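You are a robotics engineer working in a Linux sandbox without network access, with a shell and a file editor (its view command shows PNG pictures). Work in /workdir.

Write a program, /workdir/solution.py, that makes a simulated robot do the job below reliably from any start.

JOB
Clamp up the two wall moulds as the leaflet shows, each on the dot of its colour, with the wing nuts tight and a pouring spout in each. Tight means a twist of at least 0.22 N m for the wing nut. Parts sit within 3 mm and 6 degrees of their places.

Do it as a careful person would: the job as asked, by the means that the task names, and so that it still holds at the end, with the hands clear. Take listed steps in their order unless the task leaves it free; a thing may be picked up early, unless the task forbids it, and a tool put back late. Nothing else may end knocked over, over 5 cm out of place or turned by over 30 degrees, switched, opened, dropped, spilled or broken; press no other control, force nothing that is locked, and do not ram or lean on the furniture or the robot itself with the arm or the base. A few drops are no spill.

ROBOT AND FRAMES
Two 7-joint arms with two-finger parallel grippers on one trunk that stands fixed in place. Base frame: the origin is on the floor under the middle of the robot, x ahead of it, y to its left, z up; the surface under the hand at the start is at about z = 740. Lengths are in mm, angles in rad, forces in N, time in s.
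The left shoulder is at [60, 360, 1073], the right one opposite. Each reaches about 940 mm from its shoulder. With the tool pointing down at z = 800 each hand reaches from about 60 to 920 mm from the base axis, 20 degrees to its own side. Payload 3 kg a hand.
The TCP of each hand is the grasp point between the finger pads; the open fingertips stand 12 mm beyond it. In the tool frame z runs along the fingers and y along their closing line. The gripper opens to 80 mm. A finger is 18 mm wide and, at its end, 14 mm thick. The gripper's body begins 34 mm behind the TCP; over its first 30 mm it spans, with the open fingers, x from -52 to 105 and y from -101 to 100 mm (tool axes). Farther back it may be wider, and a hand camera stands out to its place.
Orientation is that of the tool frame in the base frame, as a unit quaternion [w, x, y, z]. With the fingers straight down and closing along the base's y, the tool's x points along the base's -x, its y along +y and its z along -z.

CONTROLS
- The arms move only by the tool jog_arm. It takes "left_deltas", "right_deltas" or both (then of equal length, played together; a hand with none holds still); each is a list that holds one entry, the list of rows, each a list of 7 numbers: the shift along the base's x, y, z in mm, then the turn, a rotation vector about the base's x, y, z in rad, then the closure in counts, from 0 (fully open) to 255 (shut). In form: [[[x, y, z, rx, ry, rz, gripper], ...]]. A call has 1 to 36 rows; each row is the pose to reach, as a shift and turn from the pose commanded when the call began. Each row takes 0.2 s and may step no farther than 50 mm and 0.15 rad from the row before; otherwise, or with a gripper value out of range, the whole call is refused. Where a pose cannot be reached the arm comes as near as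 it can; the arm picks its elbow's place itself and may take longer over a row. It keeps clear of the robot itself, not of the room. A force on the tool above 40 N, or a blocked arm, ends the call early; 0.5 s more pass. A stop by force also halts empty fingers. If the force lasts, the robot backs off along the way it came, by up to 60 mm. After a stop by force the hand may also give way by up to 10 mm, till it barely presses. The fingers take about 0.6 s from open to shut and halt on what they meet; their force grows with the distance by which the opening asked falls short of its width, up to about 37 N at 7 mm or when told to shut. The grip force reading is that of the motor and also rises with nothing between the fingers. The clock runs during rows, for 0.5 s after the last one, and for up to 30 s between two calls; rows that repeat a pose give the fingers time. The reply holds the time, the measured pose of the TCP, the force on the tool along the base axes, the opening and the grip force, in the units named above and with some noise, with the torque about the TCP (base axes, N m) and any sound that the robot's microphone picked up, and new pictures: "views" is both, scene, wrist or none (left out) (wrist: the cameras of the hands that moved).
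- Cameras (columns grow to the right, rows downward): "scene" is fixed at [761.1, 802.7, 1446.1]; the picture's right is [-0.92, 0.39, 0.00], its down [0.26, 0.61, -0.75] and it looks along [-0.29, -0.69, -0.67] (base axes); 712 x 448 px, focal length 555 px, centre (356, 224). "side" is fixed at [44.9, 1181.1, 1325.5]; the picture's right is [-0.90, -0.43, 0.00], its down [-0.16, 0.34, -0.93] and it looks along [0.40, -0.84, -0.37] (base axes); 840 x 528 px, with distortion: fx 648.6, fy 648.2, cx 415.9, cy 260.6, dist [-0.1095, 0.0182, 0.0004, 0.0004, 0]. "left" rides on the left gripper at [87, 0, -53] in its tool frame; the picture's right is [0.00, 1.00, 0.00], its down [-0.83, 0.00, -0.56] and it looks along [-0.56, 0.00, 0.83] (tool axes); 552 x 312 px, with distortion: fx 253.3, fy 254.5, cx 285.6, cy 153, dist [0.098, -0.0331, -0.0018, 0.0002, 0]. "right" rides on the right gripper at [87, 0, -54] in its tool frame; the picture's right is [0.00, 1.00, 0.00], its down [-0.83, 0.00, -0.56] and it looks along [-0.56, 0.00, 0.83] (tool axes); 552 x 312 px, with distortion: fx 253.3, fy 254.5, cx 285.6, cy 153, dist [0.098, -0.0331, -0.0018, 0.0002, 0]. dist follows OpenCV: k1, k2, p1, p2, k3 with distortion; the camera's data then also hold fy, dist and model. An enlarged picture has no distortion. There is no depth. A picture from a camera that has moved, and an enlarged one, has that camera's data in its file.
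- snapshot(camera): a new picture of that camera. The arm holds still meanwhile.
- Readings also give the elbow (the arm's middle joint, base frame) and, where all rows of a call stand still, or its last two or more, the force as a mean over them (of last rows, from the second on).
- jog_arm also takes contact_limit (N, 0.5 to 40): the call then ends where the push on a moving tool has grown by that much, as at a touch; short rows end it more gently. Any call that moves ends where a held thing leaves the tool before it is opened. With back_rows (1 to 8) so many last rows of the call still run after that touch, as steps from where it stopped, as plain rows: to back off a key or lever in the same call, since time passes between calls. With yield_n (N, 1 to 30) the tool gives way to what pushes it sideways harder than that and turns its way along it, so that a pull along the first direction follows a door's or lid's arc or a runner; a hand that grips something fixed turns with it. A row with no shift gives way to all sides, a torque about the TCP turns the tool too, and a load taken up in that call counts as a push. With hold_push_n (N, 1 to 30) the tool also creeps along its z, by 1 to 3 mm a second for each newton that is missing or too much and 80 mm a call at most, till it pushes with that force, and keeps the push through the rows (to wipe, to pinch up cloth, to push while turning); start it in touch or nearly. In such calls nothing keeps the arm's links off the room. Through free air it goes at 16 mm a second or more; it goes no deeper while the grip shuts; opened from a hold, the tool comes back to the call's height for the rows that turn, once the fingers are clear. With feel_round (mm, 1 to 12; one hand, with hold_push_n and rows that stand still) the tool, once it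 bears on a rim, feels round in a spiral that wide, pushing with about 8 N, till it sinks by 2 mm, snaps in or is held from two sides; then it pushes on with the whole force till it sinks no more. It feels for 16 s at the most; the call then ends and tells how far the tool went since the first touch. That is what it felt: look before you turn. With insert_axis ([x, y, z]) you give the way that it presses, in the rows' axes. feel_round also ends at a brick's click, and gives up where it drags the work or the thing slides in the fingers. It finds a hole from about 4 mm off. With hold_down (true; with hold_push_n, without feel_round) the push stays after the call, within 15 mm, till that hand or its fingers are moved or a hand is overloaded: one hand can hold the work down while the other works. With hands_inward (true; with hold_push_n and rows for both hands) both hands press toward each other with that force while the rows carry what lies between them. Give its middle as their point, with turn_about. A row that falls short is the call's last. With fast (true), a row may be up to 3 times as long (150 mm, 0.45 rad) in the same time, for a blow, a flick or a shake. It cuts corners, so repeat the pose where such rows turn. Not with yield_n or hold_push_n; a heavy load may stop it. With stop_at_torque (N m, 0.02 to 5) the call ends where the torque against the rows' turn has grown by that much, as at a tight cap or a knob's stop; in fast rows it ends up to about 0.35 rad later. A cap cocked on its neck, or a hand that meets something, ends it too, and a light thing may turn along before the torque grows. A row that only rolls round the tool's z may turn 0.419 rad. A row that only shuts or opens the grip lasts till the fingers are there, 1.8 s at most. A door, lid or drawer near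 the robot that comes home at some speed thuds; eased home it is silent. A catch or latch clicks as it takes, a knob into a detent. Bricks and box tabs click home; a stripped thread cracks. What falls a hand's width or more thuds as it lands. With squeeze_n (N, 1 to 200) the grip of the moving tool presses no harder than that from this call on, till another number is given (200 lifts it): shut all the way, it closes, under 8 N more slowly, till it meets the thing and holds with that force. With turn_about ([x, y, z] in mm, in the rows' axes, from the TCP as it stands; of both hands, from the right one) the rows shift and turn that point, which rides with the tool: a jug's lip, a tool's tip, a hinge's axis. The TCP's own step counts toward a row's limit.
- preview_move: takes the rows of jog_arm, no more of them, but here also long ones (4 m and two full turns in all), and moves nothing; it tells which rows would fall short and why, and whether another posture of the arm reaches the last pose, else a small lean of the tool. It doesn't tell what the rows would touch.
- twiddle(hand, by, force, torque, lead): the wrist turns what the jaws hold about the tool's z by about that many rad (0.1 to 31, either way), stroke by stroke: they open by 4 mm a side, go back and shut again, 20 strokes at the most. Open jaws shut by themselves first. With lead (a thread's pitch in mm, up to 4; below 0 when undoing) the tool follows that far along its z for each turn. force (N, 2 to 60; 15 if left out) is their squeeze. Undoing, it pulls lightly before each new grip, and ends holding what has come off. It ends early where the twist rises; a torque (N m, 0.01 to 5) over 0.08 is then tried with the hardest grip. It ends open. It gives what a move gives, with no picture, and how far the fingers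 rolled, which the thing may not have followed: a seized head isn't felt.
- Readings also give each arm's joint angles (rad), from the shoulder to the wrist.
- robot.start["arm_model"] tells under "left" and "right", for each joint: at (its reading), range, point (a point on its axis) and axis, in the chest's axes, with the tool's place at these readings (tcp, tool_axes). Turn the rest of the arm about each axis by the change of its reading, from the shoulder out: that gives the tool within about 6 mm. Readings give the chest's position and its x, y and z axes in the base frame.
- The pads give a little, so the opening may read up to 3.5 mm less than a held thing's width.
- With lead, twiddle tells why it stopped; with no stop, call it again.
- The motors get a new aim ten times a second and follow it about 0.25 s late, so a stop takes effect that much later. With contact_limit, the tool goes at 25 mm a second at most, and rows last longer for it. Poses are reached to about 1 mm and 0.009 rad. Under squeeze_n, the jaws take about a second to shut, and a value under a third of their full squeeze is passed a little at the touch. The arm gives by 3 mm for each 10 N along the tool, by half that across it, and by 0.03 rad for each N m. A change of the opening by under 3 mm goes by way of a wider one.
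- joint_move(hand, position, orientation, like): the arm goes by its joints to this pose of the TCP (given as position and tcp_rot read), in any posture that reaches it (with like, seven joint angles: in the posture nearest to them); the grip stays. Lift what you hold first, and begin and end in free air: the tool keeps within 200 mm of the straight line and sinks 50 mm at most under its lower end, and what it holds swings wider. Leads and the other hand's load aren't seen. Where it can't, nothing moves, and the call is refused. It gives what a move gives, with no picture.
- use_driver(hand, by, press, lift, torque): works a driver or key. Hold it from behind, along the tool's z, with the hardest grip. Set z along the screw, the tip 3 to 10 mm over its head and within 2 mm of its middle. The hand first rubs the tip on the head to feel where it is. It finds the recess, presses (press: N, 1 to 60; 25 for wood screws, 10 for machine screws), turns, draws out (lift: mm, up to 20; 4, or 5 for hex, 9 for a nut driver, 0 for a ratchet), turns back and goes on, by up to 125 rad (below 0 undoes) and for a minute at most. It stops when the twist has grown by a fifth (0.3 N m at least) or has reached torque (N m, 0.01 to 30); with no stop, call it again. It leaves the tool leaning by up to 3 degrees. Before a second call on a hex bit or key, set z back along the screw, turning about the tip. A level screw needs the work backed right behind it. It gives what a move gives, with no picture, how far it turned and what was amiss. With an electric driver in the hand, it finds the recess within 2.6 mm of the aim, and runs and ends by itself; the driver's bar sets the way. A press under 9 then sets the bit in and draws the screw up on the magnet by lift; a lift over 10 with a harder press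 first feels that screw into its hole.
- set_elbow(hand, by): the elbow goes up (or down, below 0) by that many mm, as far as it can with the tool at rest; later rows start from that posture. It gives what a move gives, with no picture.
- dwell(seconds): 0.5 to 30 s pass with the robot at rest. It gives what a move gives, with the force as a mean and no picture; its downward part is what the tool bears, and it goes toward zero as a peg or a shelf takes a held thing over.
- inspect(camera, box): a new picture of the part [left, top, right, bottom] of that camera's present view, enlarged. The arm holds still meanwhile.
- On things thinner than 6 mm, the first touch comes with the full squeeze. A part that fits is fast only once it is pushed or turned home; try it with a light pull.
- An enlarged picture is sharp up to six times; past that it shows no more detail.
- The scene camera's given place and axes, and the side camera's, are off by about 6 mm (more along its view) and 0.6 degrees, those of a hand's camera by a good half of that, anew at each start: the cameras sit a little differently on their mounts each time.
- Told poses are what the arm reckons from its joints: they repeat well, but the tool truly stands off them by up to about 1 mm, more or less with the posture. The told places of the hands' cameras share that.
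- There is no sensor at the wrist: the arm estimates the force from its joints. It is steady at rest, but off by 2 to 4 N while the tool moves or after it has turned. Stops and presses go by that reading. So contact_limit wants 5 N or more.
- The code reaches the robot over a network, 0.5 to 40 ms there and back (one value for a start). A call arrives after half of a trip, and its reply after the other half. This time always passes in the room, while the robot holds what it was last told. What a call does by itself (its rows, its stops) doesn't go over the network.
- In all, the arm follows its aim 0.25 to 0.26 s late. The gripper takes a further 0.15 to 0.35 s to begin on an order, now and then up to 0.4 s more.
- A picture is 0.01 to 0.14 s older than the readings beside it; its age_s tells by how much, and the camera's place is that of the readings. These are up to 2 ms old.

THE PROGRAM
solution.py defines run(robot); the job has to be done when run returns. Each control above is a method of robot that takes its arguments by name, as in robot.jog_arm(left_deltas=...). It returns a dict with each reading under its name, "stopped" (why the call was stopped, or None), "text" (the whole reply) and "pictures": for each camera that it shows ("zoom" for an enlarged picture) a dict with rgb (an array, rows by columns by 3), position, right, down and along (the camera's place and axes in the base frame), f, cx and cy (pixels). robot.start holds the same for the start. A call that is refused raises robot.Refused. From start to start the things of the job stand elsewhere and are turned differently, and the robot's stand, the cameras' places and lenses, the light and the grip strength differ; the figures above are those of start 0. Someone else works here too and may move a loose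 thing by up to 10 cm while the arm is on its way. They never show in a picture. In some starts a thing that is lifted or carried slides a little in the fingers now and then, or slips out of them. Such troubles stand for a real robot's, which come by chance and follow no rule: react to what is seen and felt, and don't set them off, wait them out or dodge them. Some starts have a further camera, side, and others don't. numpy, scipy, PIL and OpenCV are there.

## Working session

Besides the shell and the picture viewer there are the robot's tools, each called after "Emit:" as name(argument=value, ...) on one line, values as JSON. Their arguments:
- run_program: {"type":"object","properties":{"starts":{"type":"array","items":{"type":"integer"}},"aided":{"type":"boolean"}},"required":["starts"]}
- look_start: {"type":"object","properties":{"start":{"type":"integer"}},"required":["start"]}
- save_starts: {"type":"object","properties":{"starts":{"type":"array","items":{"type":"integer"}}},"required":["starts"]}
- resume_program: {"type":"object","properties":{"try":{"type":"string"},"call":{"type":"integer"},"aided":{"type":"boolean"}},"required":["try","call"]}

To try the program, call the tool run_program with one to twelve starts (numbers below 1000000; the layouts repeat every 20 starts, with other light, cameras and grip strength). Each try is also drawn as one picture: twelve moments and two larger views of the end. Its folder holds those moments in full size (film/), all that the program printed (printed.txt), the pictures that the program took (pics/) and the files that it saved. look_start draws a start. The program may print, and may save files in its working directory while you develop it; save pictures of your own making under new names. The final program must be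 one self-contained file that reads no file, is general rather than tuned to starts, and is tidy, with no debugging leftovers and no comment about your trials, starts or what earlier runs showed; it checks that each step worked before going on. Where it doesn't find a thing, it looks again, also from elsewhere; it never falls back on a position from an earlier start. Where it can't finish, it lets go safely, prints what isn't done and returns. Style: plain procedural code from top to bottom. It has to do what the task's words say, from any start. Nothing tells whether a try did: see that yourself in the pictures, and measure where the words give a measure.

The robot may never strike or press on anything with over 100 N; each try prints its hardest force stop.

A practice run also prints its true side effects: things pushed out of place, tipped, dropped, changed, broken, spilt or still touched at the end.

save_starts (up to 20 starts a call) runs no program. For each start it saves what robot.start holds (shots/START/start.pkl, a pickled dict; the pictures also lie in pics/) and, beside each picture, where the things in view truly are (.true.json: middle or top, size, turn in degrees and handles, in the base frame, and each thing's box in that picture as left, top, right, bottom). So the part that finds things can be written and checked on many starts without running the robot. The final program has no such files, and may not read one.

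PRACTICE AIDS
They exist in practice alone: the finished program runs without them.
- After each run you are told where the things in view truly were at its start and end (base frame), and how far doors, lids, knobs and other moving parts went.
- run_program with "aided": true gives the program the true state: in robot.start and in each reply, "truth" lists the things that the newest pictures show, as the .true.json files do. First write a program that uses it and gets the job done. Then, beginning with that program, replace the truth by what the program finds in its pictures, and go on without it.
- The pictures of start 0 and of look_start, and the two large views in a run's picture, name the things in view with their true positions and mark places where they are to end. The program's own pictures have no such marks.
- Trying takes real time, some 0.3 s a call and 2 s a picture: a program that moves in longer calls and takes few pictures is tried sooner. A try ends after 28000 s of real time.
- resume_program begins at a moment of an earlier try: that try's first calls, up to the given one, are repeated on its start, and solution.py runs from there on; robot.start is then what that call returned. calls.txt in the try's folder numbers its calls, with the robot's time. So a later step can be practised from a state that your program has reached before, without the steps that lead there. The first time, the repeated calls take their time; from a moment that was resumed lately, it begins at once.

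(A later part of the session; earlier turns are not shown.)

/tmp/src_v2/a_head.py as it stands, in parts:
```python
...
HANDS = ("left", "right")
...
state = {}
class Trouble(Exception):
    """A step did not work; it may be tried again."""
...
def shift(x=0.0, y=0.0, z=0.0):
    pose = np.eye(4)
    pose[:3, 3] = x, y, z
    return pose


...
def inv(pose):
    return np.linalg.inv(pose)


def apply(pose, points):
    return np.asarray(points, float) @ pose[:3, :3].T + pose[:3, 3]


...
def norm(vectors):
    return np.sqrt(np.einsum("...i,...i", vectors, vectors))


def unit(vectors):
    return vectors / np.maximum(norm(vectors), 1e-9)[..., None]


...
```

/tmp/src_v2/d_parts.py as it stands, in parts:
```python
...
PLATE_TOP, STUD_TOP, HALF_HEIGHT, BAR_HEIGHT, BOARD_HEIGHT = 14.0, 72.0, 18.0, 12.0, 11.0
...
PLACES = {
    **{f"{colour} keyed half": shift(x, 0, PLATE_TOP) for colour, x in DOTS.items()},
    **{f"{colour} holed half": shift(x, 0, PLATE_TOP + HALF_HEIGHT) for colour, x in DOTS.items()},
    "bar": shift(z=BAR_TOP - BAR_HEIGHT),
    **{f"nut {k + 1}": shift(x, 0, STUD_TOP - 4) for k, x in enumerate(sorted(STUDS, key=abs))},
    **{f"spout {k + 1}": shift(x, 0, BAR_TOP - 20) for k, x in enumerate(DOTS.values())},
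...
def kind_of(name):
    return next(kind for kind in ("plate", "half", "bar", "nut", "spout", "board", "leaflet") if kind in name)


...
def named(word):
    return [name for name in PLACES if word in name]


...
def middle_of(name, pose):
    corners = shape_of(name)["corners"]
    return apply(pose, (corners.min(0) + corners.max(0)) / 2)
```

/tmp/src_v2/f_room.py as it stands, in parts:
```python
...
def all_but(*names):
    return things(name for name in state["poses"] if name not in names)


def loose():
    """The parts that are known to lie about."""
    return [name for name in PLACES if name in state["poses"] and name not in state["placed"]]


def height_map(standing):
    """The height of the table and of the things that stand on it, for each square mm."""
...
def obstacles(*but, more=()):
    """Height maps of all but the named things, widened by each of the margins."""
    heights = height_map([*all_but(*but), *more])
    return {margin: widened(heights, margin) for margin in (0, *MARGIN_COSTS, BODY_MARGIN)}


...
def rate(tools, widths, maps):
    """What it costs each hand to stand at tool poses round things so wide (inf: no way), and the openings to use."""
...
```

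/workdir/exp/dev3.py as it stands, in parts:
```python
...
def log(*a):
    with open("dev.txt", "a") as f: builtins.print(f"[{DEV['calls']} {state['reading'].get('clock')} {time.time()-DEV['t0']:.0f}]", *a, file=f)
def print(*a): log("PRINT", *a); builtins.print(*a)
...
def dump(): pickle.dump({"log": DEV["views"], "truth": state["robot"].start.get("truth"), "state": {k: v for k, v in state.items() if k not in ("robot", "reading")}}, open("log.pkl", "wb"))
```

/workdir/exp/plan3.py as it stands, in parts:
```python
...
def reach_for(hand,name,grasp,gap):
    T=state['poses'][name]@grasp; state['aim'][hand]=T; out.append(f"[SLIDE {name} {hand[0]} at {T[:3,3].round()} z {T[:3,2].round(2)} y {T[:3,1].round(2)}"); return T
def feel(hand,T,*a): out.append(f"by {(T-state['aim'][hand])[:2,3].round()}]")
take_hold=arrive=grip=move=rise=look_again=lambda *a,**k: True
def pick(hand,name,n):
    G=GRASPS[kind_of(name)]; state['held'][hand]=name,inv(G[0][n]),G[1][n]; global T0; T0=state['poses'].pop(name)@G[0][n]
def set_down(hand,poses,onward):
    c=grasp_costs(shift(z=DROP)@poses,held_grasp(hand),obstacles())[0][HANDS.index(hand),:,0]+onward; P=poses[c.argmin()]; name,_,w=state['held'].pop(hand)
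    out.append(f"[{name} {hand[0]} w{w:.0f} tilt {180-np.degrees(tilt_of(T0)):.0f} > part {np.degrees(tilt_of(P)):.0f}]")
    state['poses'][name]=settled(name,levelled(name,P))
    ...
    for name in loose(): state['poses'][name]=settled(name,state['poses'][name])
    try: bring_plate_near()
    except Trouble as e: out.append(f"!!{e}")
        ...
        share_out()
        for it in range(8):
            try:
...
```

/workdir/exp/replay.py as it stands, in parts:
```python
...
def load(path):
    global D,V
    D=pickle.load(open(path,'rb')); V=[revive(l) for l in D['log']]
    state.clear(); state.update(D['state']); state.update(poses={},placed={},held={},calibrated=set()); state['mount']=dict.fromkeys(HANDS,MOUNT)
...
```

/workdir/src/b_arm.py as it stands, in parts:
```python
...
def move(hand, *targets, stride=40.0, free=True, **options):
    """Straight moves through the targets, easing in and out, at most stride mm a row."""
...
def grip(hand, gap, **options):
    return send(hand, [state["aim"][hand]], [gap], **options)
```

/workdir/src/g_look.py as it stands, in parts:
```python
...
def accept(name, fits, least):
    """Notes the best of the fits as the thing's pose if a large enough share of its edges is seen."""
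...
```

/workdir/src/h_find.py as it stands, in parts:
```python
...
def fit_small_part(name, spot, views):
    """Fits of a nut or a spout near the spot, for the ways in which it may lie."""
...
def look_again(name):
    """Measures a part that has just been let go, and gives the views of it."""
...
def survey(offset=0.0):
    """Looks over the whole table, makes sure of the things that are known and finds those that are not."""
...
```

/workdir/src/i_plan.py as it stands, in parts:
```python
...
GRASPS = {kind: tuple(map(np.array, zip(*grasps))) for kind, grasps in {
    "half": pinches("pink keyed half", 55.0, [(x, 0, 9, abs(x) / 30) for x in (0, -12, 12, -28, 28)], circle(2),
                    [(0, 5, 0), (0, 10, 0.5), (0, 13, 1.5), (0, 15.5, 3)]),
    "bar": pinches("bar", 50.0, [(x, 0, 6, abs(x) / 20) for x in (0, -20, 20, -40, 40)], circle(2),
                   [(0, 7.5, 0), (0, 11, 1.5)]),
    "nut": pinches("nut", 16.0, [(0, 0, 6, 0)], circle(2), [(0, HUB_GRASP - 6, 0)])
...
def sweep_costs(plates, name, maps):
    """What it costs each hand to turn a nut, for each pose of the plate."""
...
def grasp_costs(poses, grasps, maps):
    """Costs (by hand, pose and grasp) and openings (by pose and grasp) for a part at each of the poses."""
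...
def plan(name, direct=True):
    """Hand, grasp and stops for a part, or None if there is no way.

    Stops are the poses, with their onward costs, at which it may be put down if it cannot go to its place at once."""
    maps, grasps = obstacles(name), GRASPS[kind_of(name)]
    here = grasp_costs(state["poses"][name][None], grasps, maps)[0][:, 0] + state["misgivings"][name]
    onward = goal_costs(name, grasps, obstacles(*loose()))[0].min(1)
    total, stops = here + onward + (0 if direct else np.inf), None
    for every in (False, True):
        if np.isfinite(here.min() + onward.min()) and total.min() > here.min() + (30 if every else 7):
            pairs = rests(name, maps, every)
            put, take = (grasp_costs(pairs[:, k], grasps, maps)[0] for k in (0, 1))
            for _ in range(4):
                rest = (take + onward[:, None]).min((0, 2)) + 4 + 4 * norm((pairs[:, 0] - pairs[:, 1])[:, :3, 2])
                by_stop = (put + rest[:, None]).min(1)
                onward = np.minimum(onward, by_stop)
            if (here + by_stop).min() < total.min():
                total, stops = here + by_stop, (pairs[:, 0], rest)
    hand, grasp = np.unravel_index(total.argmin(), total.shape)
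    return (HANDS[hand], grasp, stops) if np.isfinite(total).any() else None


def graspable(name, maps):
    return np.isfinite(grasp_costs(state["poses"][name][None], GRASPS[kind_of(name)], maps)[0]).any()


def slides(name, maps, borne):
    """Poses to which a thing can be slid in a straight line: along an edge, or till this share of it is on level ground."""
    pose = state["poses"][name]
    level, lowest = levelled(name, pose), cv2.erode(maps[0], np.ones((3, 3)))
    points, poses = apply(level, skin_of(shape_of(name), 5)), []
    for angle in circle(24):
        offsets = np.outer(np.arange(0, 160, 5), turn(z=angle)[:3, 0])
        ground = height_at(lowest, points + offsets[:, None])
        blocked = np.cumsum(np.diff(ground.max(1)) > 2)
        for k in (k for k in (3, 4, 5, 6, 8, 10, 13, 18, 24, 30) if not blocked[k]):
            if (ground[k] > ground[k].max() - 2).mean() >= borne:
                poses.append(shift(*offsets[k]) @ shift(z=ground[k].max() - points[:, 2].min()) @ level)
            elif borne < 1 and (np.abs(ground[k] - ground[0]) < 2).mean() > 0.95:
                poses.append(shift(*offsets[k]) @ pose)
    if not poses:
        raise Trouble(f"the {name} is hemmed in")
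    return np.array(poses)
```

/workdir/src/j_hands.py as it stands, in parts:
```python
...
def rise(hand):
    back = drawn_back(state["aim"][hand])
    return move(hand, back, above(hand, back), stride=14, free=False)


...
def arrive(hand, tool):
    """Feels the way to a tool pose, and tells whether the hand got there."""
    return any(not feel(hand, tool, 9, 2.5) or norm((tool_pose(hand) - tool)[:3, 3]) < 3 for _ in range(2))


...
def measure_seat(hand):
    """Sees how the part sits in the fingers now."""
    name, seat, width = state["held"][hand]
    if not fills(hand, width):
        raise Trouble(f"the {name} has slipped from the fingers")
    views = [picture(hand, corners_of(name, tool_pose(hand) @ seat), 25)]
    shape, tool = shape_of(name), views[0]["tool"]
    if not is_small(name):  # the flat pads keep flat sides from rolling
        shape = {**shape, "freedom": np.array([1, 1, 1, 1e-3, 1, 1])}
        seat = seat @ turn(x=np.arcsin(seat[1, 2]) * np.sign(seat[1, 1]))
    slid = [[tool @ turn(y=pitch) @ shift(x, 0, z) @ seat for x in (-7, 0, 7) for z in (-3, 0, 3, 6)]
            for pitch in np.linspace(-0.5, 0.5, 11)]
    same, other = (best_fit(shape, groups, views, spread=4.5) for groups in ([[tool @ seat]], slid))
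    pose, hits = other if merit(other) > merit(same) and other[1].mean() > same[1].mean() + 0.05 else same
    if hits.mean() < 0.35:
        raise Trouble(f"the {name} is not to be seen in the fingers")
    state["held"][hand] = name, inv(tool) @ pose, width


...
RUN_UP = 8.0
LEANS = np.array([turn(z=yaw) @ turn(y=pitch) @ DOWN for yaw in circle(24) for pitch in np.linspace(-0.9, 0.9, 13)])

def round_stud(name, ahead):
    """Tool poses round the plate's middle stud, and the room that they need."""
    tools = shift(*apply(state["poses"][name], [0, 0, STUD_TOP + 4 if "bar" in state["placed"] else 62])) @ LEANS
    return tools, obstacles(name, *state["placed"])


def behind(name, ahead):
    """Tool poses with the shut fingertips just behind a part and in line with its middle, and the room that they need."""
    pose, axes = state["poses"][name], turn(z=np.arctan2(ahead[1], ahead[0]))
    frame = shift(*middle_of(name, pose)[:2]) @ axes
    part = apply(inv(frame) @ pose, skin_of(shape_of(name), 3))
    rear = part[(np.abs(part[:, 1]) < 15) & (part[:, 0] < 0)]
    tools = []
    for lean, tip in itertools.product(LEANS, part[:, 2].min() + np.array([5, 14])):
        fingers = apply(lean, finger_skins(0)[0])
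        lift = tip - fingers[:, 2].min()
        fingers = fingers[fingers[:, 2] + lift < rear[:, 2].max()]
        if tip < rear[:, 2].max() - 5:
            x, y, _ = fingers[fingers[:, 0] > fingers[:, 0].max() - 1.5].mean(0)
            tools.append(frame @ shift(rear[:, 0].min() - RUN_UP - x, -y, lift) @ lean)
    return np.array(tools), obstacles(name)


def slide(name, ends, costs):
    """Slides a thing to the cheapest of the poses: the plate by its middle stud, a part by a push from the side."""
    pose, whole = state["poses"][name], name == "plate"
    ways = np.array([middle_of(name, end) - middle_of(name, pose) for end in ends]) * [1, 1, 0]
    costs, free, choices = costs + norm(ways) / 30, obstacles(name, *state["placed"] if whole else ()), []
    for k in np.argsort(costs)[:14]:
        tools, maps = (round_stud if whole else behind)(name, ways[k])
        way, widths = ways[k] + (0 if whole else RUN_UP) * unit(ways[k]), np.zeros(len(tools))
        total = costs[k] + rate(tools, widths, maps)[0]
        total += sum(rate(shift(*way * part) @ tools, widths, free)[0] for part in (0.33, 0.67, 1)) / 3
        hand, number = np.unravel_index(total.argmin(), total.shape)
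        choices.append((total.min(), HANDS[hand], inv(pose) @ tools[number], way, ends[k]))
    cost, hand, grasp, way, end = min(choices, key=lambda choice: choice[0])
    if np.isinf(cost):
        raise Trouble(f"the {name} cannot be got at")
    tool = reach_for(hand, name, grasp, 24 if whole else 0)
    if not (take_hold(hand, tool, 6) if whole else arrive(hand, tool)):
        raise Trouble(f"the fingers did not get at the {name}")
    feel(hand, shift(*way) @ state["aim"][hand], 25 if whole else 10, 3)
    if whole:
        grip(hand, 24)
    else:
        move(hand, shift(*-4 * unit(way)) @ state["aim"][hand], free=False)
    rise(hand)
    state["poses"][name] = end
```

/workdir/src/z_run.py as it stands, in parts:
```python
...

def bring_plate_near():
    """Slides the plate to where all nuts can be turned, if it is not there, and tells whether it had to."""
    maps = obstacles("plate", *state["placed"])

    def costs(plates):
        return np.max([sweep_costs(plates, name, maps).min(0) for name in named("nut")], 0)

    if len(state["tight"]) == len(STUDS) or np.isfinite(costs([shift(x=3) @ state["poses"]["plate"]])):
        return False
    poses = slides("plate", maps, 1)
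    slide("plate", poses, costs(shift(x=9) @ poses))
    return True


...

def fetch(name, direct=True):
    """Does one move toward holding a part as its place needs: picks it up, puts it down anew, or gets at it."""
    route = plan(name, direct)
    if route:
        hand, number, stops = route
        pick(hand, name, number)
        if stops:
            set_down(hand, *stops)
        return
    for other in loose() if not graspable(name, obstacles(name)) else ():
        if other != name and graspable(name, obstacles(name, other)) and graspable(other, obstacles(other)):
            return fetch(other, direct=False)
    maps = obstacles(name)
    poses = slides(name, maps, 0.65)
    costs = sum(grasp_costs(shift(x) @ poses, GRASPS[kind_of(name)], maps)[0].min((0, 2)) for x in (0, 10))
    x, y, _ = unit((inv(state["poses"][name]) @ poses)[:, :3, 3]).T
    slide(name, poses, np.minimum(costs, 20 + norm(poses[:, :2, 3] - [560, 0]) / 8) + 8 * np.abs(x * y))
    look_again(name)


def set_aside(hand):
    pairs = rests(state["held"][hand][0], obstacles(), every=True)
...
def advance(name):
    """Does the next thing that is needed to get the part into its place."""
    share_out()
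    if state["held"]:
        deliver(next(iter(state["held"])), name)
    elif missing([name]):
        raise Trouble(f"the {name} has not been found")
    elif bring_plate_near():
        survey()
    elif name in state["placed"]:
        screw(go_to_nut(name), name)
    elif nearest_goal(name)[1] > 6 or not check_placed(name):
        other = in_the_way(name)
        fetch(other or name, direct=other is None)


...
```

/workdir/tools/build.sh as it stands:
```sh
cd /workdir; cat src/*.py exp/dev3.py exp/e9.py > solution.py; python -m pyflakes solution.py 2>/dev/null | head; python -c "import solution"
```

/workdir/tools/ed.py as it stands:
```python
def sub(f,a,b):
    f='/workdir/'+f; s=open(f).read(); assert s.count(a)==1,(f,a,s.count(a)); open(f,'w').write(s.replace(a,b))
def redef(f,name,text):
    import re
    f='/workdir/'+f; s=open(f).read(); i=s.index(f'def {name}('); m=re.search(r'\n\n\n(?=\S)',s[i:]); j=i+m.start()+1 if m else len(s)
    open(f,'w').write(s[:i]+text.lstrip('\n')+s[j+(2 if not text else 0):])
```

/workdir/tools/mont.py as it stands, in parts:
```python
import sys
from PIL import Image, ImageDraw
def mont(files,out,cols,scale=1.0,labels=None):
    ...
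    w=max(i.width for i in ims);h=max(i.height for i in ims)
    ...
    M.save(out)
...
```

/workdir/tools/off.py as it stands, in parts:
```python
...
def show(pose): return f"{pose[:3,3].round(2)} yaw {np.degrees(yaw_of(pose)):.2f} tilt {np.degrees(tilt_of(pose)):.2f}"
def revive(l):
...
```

View /workdir/view/a.png

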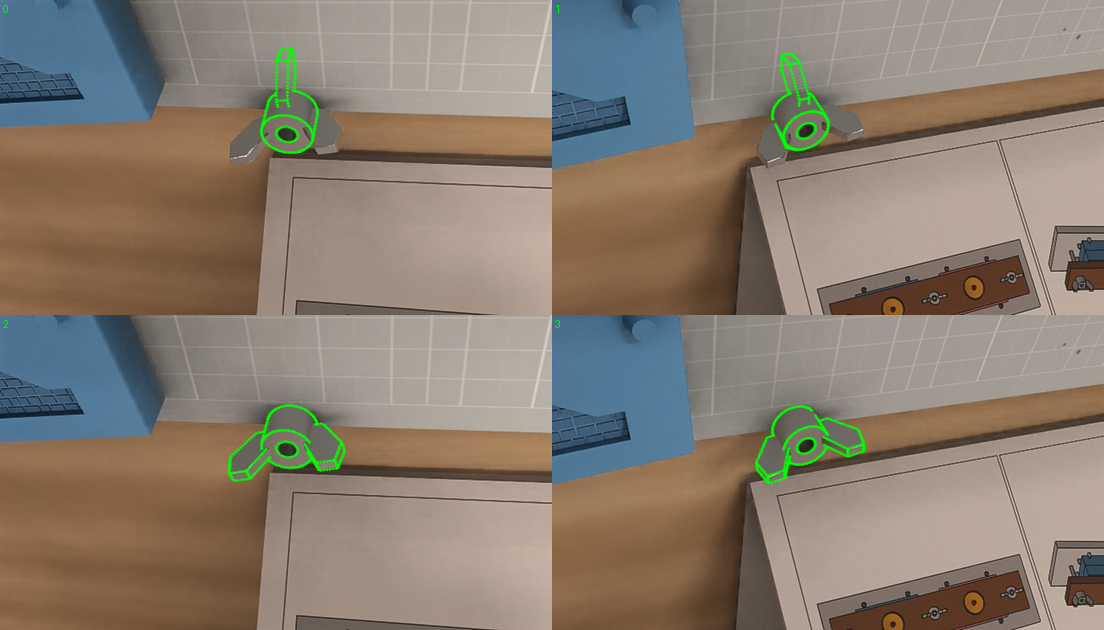

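```bash
cd /workdir; cat > /tmp/a.py <<'E'
exec(open('/workdir/tools/off.py').read())
for s,n in ((12,'spout 2'),(13,'nut 3')):
    f=f'runs/020_start{s}/log.pkl'; D=pickle.load(open(f,'rb')); state.update(D['state'])
    V=[revive(x) for x in D['log'] if x['tag']=='find_small_parts' and x['c'][0]>850]
    state['poses'].pop(n,0); F=fit_small_part(n,V[0]['c']*[1,1,0],V[:2]); print(accept(n,F,.46),show(state['poses'][n]),[f[1].mean() for f in F]); pickle.dump(D,open(f,'wb'))
E
python /tmp/a.py; python exp/plan2.py 13:904:-146; sed -i 's/for it in range(8)/for it in range(4)/' exp/plan3.py; (timeout 500 python exp/plan3.py 7 9 8 > /tmp/p1.txt 2>&1 &  timeout 500 python exp/plan3.py 13 12 0 1 3 4 5 6 > /tmp/p2.txt 2>&1; wait); cat /tmp/p1.txt /tmp/p2.txt
```

```text
True [852.2  370.85 751.  ] yaw 0.00 tilt 0.00 [np.float64(0.9315068493150684)]
True [ 903.3  -145.22  751.  ] yaw 102.48 tilt 0.00 [np.float64(0.7793240556660039)]
13:904:-146 nut 3 [ 903.3  -145.22  751.  ] yaw 102.48 tilt 0.00
[[-2.712 -1.578 -2.712  0.74  -2.712  0.25  -3.498]
 [ 2.712  1.578  2.712  2.887  2.712  2.974  1.927]]
  w36 z [ 0.49  0.11 -0.87] x [0.8 0.2 0.5] tcp [ 901. -146.  768.] body 4.1 finger 1.2 need -4
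  w36 z [ 0.49  0.11 -0.87] x [0.8 0.2 0.5] tcp [ 900. -146.  770.] body 9.6 finger 3.5 need -4
  w36 z [ 0.49  0.11 -0.87] x [0.8 0.2 0.5] tcp [ 904. -145.  772.] body 6.9 finger 5.0 need -2
  w36 z [ 0.49  0.11 -0.87] x [0.8 0.2 0.5] tcp [ 897. -147.  768.] body 7.9 finger 1.0 need -8
  w36 z [ 0.49  0.11 -0.87] x [0.8 0.2 0.5] tcp [ 904. -145.  774.] body 9.7 finger 7.8 need -2
  w36 z [ 0.49  0.11 -0.87] x [-0.8 -0.2 -0.5] tcp [ 901. -146.  768.] body 8.5 finger 1.2 need -4
  w36 z [ 0.49  0.11 -0.87] x [-0.8 -0.2 -0.5] tcp [ 900. -146.  770.] body 10.8 finger 3.5 need -4
  w36 z [ 0.49  0.11 -0.87] x [-0.8 -0.2 -0.5] tcp [ 897. -147.  768.] body 8.2 finger -0.2 need -8
  w36 z [ 0.49  0.11 -0.87] x [-0.8 -0.2 -0.5] tcp [ 904. -145.  772.] body 12.2 finger 5.0 need -2
  w36 z [ 0.49  0.11 -0.87] x [-0.8 -0.2 -0.5] tcp [ 904. -145.  774.] body 15.1 finger 7.8 need -2
7 497s !!the plate cannot be got at [SLIDE pink keyed half l at [924. 315. 772.] z [ 0.55  0.15 -0.83] y [ 0.26 -0.97 -0.  ] by [-46. -12.]] [pink keyed half l w55 tilt 0 > part 0] [blue holed half r w55 tilt 0 > part 0] [SLIDE nut 1 r at [ 583. -216.  768.] z [-0.  0. -1.] y [-0. -1.  0.] by [22.  6.]] [SLIDE nut 1 r at [ 631. -238.  768.] z [-0.  0. -1.] y [-0.5  -0.87  0.  ] by [-6. 22.]] [SLIDE nut 1 r at [ 627. -223.  768.] z [-0.  0. -1.] y [-0.5  -0.87  0.  ] by [-6. 22.]] [SLIDE nut 1 r at [ 623. -209.  768.] z [-0.  0. -1.] y [-0.5  -0.87  0.  ] by [-6. 22.]] !!LOOP [SLIDE nut 2 r at [ 726. -370.  757.] z [-0.  0. -1.] y [-0.26 -0.97 -0.  ] by [-16.  16.]] [SLIDE nut 2 r at [ 719. -311.  757.] z [ 0.  0. -1.] y [-0.87  0.5  -0.  ] by [-16. -16.]] [SLIDE nut 2 r at [ 705. -370.  757.] z [-0.  0. -1.] y [-0.26 -0.97 -0.  ] by [-16.  16.]] [SLIDE nut 2 r at [ 698. -311.  757.] z [ 0.  0. -1.] y [-0.87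  0.5   0.  ] by [-16. -16.]] !!LOOP [nut 3 l w3 tilt 0 > part 0]
13 61s [SLIDE plate l at [794.  46. 813.] z [ 0.13 -0.07 -0.99] y [ 0.5   0.87 -0.  ] by [-13.   8.]] [SLIDE blue keyed half r at [ 919. -219.  772.] z [ 0.55 -0.15 -0.83] y [-0.26 -0.97  0.  ] by [-58.   0.]] [nut 1 r w16 tilt 0 > part 0] [nut 2 r w36 tilt 30 > part 0]
12 22s [SLIDE plate l at [796.  25. 813.] z [ 0.13 -0.07 -0.99] y [0.5  0.87 0.  ] by [-22.  12.]] [nut 3 r w36 tilt 0 > part 0]
0 18s [nut 1 r w36 tilt 0 > part 0] [nut 2 r w35 tilt 0 > part 0]
1 16s [nut 1 r w36 tilt 0 > part 0] [nut 3 r w16 tilt 15 > part 0]
3 28s [SLIDE plate l at [794.  96. 813.] z [ 0. -0. -1.] y [ 0.71  0.71 -0.  ] by [-19.  -5.]] [nut 1 r w16 tilt 0 > part 0] [nut 2 r w16 tilt 0 > part 0]
4 30s [nut 1 r w35 tilt 47 > part 30]
5 22s [pink keyed half l w55 tilt 0 > part 0] [nut 1 r w3 tilt 0 > part 0] [nut 3 r w36 tilt 0 > part 0]
6 68s [nut 1 r w36 tilt 0 > part 0] [nut 2 r w36 tilt 0 > part 0] [nut 3 r w36 tilt 35 > part 90] [nut 3 r w36 tilt 45 > part 15]
```

```bash
cd /workdir; cat > /tmp/a.py <<'E'
exec(open('/workdir/tools/off.py').read())
ims=[]
for s in (7,13):
    D=pickle.load(open(f'runs/{"015" if s<12 else "020"}_start{s}/log.pkl','rb')); state.update(D['state'])
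    P=state['poses']['plate']; print(show(P),show(state['poses']['board']))
    maps=obstacles('plate')
    poses=slides('plate',maps,1)
    for d in (3,9):
        C=np.array([sweep_costs(shift(x=d)@poses,n,maps).min(0) for n in named('nut')]).T
        print([((p-P)[:2,3].round().tolist(),c.round(1).tolist()) for p,c in zip(poses,C) if (p-P)[0,3]<-14])
    H=height_map(all_but()); w=H[200:850,240:1200][::-1,::-1]
    ims.append(Image.fromarray(cv2.applyColorMap((np.sqrt((w-740).clip(0,150)/150)*255).astype(np.uint8),cv2.COLORMAP_TURBO)[...,::-1]))
mont(ims,'view/a.png',2,.8)
E
python /tmp/a.py | cut -c1-1500
```

```text
[803.54  57.07 750.52] yaw 93.87 tilt 0.14 [755.33  45.26 740.  ] yaw -90.02 tilt 0.00
[([-17.0, 63.0], [0.2, inf, 0.2]), ([-15.0, 26.0], [0.5, inf, 0.2]), ([-14.0, 14.0], [0.6, inf, 0.2]), ([-14.0, -14.0], [0.9, 0.8, 0.2]), ([-18.0, -18.0], [0.9, 0.7, 0.2]), ([-21.0, -21.0], [0.8, 0.5, 0.2]), ([-15.0, -26.0], [inf, 0.6, 0.2]), ([-20.0, -35.0], [inf, 0.5, 0.2])]
[([-17.0, 63.0], [0.3, inf, 0.2]), ([-15.0, 26.0], [0.6, inf, 0.2]), ([-14.0, 14.0], [0.8, inf, 0.2]), ([-14.0, -14.0], [inf, inf, 0.2]), ([-18.0, -18.0], [inf, 0.8, 0.2]), ([-21.0, -21.0], [inf, 0.7, 0.2]), ([-15.0, -26.0], [inf, 0.8, 0.2]), ([-20.0, -35.0], [inf, 0.6, 0.2])]
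[794.27  45.7  751.16] yaw -89.82 tilt 0.16 [754.89  45.82 740.  ] yaw -89.97 tilt 0.00
[([-17.0, 63.0], [0.2, 0.2, inf]), ([-23.0, 87.0], [0.2, 0.2, 0.8]), ([-15.0, 26.0], [0.4, 0.2, 0.6]), ([-20.0, 35.0], [0.3, 0.2, 0.6]), ([-14.0, 14.0], [0.5, 0.2, 0.6]), ([-18.0, 18.0], [0.4, 0.2, 0.5]), ([-21.0, 21.0], [0.3, 0.2, 0.5]), ([-17.0, 10.0], [0.5, 0.2, 0.4]), ([-14.0, 4.0], [0.6, 0.2, 0.5]), ([-19.0, 5.0], [0.5, 0.2, 0.4]), ([-15.0, -0.0], [0.6, 0.2, 0.4]), ([-20.0, -0.0], [0.5, 0.2, 0.3]), ([-14.0, -4.0], [0.7, 0.2, 0.4]), ([-19.0, -5.0], [0.6, 0.2, 0.3]), ([-17.0, -10.0], [0.7, 0.2, 0.3]), ([-14.0, -14.0], [0.8, 0.2, 0.3]), ([-18.0, -18.0], [0.8, 0.2, 0.3]), ([-21.0, -21.0], [0.7, 0.2, 0.3]), ([-15.0, -26.0], [1.0, 0.2, 0.3]), ([-20.0, -35.0], [0.9, 0.2, 0.2]), ([-17.0, -63.0], [0.9, 0.3, 0.2]), ([-23.0, -87.0], [0.5, 0.3, 0.2])]
[([-17.0, 63.0], [0.2, 0.2, inf]), ([-23.0, 87.0], [0.2, 0.2, 0.9]), ([-15.0, 26.0], [0.5, 0.2, 0.8]), ([-20.0, 35.0], [0.3, 0.2, 0.8]), ([-14.0, 14.0], [0.6, 0.2, 0.7]), ([-18.0, 18.0], [0.5, 0.2, 0.6]), ([-21.0, 21.0], [0.4, 0.2, 0.6]), ([-17.0, 10.0], [0.6, 0.2, 0.6]), ([-14.0, 4.0], [0.7, 0.2, 0.6]), ([-19.0, 5.0], [0.6, 0.2, 0.5]), ([-15.0, -0.0], [0.8, 0.2, 0.5]), ([-20.0, -0.0], [0.6, 0.2, 0.4]), ([-14.0, -4.0], [0.8, 0.2, 0.5]), ([-19.0, -5.0], [0.7, 0.2, 0.4]), ([-17.0, -10.0], [0.8, 0.2, 0.4]), ([-14.0, -14.0], [inf, 0.2, 0.4]), ([-18.0, -18.0], [0.9, 0.2, 0.3]), ([-21.0, -21.0], [0.9, 0.2, 0.3]), ([-15.0, -26.0], [inf, 0.2, 0.3]), ([-20.0, -35.0], [inf, 0.2, 0.2]), ([-17.0, -63.0], [inf, 0.3, 0.2]), ([-23.0, -87.0], [0.6, 0.3, 0.2])]
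```

View /workdir/view/a.png

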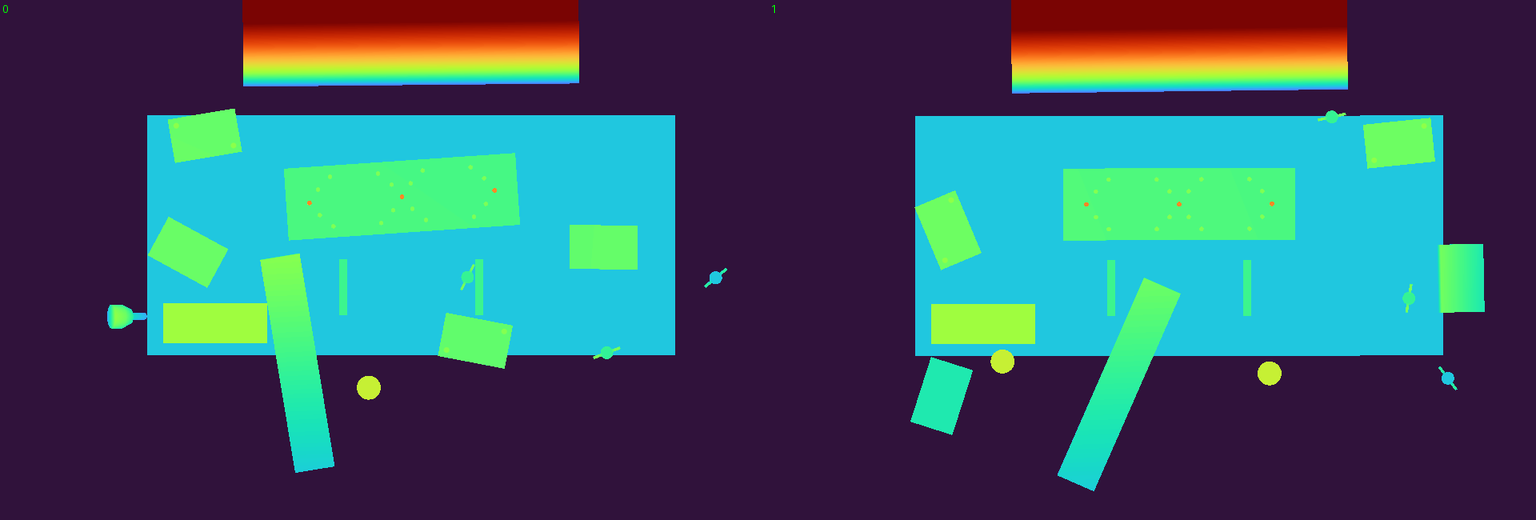

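```bash
cd /workdir; cat > /tmp/e.py <<'E'
exec(open('/workdir/tools/ed.py').read())
sub('src/i_plan.py','''    if not poses:
        raise Trouble(f"the {name} is hemmed in")
    return np.array(poses)''','''    return np.array(poses)''')
redef('src/z_run.py','bring_plate_near','''
def turning_costs(plates, spare):
    """What it costs to turn all nuts for each pose of the plate, with so much reach to spare."""
    maps = obstacles("plate", *PLACES)
    return np.max([sweep_costs(shift(spare) @ plates, name, maps).min(0) for name in named("nut")], 0)


def bring_plate_near():
    """Slides the plate to where all nuts can be turned, or clears away a part that stops it from going there."""
    for spare, other in itertools.product((9, 5), (None, *loose())):
        ends = slides("plate", obstacles("plate", other, *state["placed"]), 1)
        if len(ends) and np.isfinite(costs := turning_costs(ends, spare)).any():
            if other:
                return fetch(other, direct=False)
            slide("plate", ends, costs)
            return survey()
    raise Trouble("the plate cannot be brought into reach")
''')
sub('src/z_run.py','''    elif bring_plate_near():
        survey()
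''','''    elif "spout" not in name and np.isinf(turning_costs([state["poses"]["plate"]], 0 if state["placed"] else 4)):
        bring_plate_near()
''')
redef('src/z_run.py','fetch','''
def fetch(name, direct=True):
    """Does one move toward holding a part as its place needs: picks it up, puts it down anew, or gets at it."""
    route, maps, grasps = plan(name, direct), obstacles(name), GRASPS[kind_of(name)]
    if route:
        hand, number, stops = route
        pick(hand, name, number)
        if stops:
            set_down(hand, *stops)
        return
    for other in loose():
        if other != name and graspable(name, obstacles(name, other)) and graspable(other, obstacles(other)):
            return fetch(other, direct=False)
    ends = slides(name, maps, 0.65)
    if not len(ends):
        raise Trouble(f"the {name} is hemmed in")
    costs = sum(grasp_costs(shift(spare) @ ends, grasps, maps)[0].min((0, 2)) for spare in (0, 10))
    x, y, _ = unit((inv(state["poses"][name]) @ ends)[:, :3, 3]).T
    slide(name, ends, np.minimum(costs, 20 + norm(ends[:, :2, 3] - [560, 0]) / 8) + 8 * np.abs(x * y))
    look_again(name)
''')
sub('src/i_plan.py','''    hand, grasp = np.unravel_index(total.argmin(), total.shape)
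    return (HANDS[hand], grasp, stops) if np.isfinite(total).any() else None''','''    hand, grasp = np.unravel_index(np.minimum(total, here + 1000).argmin(), total.shape)
    return (HANDS[hand], grasp, stops) if np.isfinite(here).any() else None''')
sub('src/i_plan.py','or None if there is no way.','or None if it cannot be gripped.')
redef('src/j_hands.py','round_stud','''
def handles():
    """Tool poses and widths for a hold on the plate's middle stud, or on the nut that is on it."""
    if "nut 1" in state["placed"]:
        tools, widths, extra = GRASPS["nut"]
        return state["poses"]["nut 1"] @ tools[extra < 0.5], widths[extra < 0.5]
    point = apply(state["poses"]["plate"], [0, 0, STUD_TOP + 5 if "bar" in state["placed"] else 62])
    return shift(*point) @ LEANS, np.full(len(LEANS), 6.0)
''')
sub('src/j_hands.py','''    return np.array(tools), obstacles(name)
''','''    return np.reshape(tools, (-1, 4, 4)), np.zeros(len(tools))
''')
sub('src/j_hands.py','''Tool poses with the shut fingertips just behind a part and in line with its middle, and the room that they need.''','''Tool poses and widths for shut fingertips just behind a part and in line with its middle.''')
redef('src/j_hands.py','slide','''
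def slide(name, ends, costs):
    """Slides a thing to the cheapest of the poses: the plate by its middle stud, a part by a push from the side."""
    pose, pushed = state["poses"][name], name != "plate"
    ways = np.array([middle_of(name, end) - middle_of(name, pose) for end in ends]) * [1, 1, 0]
    later = obstacles(name) if pushed else obstacles(name, *state["placed"])
    first = obstacles() if pushed else obstacles(name, "nut 1")
    costs, choices = costs + norm(ways) / 30, []
    for k in np.argsort(costs)[:40]:
        if any(choice[0] < costs[k] + 1.5 for choice in choices):
            break
        tools, widths = behind(name, ways[k]) if pushed else handles()
        way = ways[k] + pushed * RUN_UP * unit(ways[k])
        total = costs[k] + rate(tools, widths, first)[0]
        total += sum(rate(shift(*way * part) @ tools, widths, later)[0] for part in (0.33, 0.67, 1)) / 3
        hand, number = np.unravel_index(total.argmin(), total.shape)
        choices.append((total.min(), HANDS[hand], inv(pose) @ tools[number], widths[number], way, ends[k]))
    cost, hand, grasp, width, way, end = min(choices, key=lambda choice: choice[0])
    if np.isinf(cost):
        raise Trouble(f"the {name} cannot be got at")
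    tool = reach_for(hand, name, grasp, 0 if pushed else width + 14)
    if not (arrive(hand, tool) if pushed else take_hold(hand, tool, width)):
        raise Trouble(f"the fingers did not get at the {name}")
    feel(hand, shift(*way) @ state["aim"][hand], 10 if pushed else 25, 3)
    if pushed:
        move(hand, shift(*-4 * unit(way)) @ state["aim"][hand], free=False)
    else:
        grip(hand, width + 14)
    rise(hand)
    state["poses"][name] = end
''')
sub('exp/plan3.py','try: bring_plate_near()','try:\n        for it in range(3):\n            if np.isinf(turning_costs([state["poses"]["plate"]],4)): bring_plate_near()')
sub('exp/plan3.py','take_hold=arrive','survey=take_hold=arrive')
E
python /tmp/e.py; sh tools/build.sh;  (timeout 500 python exp/plan3.py 7 9 8 > /tmp/p1.txt 2>&1 &  timeout 500 python exp/plan3.py 13 12 2 3 > /tmp/p2.txt 2>&1; wait); cat /tmp/p1.txt /tmp/p2.txt
```

```text
7 78s [bar l w50 tilt 4 > part 0] [SLIDE plate l at [804.  57. 813.] z [ 0.13 -0.07 -0.99] y [0.5  0.87 0.  ] by [-19.  -5.]] [SLIDE pink keyed half l at [930. 293. 772.] z [ 0.55  0.15 -0.83] y [ 0.26 -0.97 -0.  ] by [-58.   0.]] [pink keyed half l w55 tilt 0 > part 0] [blue holed half r w55 tilt 0 > part 0] [nut 3 r w3 tilt 15 > part 0]
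9 37s [nut 2 r w3 tilt 15 > part 0] [SLIDE blue keyed half r at [ 893. -169.  771.] z [ 0.42  0.11 -0.9 ] y [-0.26  0.97  0.  ] by [-46. -12.]]
8 83s [SLIDE pink holed half l at [472. 284. 759.] z [-0.14  0.04 -0.99] y [ 0.26  0.97 -0.  ] by [  0. -73.]] [nut 1 r w35 tilt 0 > part 0] [nut 2 r w36 tilt 5 > part 90] [nut 2 r w36 tilt 45 > part 15] [nut 3 r w3 tilt 0 > part 0]
13 51s [SLIDE plate l at [794.  46. 813.] z [ 0.13 -0.07 -0.99] y [ 0.5   0.87 -0.  ] by [-13.   8.]] [SLIDE blue keyed half r at [ 919. -219.  772.] z [ 0.55 -0.15 -0.83] y [-0.26 -0.97  0.  ] by [-58.   0.]] [nut 1 r w16 tilt 0 > part 0] [nut 2 r w36 tilt 30 > part 0]
12 16s [SLIDE plate l at [796.  25. 813.] z [ 0.13 -0.07 -0.99] y [0.5  0.87 0.  ] by [-17.  10.]] [nut 3 r w36 tilt 0 > part 0]
2 30s [SLIDE pink keyed half l at [871. 360. 770.] z [ 0.28 -0.49 -0.83] y [-0.87 -0.5  -0.  ] by [-33.   0.]] [blue keyed half r w55 tilt 0 > part 0] [nut 3 r w16 tilt 0 > part 0]
3 25s [SLIDE plate l at [794.  96. 813.] z [ 0. -0. -1.] y [ 0.71  0.71 -0.  ] by [-17. -10.]] [nut 1 r w16 tilt 0 > part 0] [nut 2 r w16 tilt 0 > part 0]
```

```bash
cd /workdir; sed -i 's/turn(x=np.arcsin(seat\[1, 2\]) \* np.sign(seat\[1, 1\]))/turn(x=np.arctan(seat[1, 2] \/ seat[1, 1]))/' src/j_hands.py; sh tools/build.sh; for d in runs/020_*; do echo $d $(stat -c %y $d/printed.txt | cut -c12-19) $(tail -1 $d/dev.txt | cut -c1-20); done
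```

```text
runs/020_start12 04:28:52 [113 184.6 224] PRIN
runs/020_start13 04:29:36 [117 196.4 246] PRIN
runs/020_start14 04:29:18 [112 179.8 221] PRIN
runs/020_start15 04:28:43 [106 172.6 214] PRIN
runs/020_start16 04:29:19 [116 178.8 228] PRIN
runs/020_start17 04:28:44 [107 175.0 214] PRIN
runs/020_start18 04:28:53 [113 181.8 223] PRIN
runs/020_start19 04:29:18 [121 186.6 227] PRIN
```

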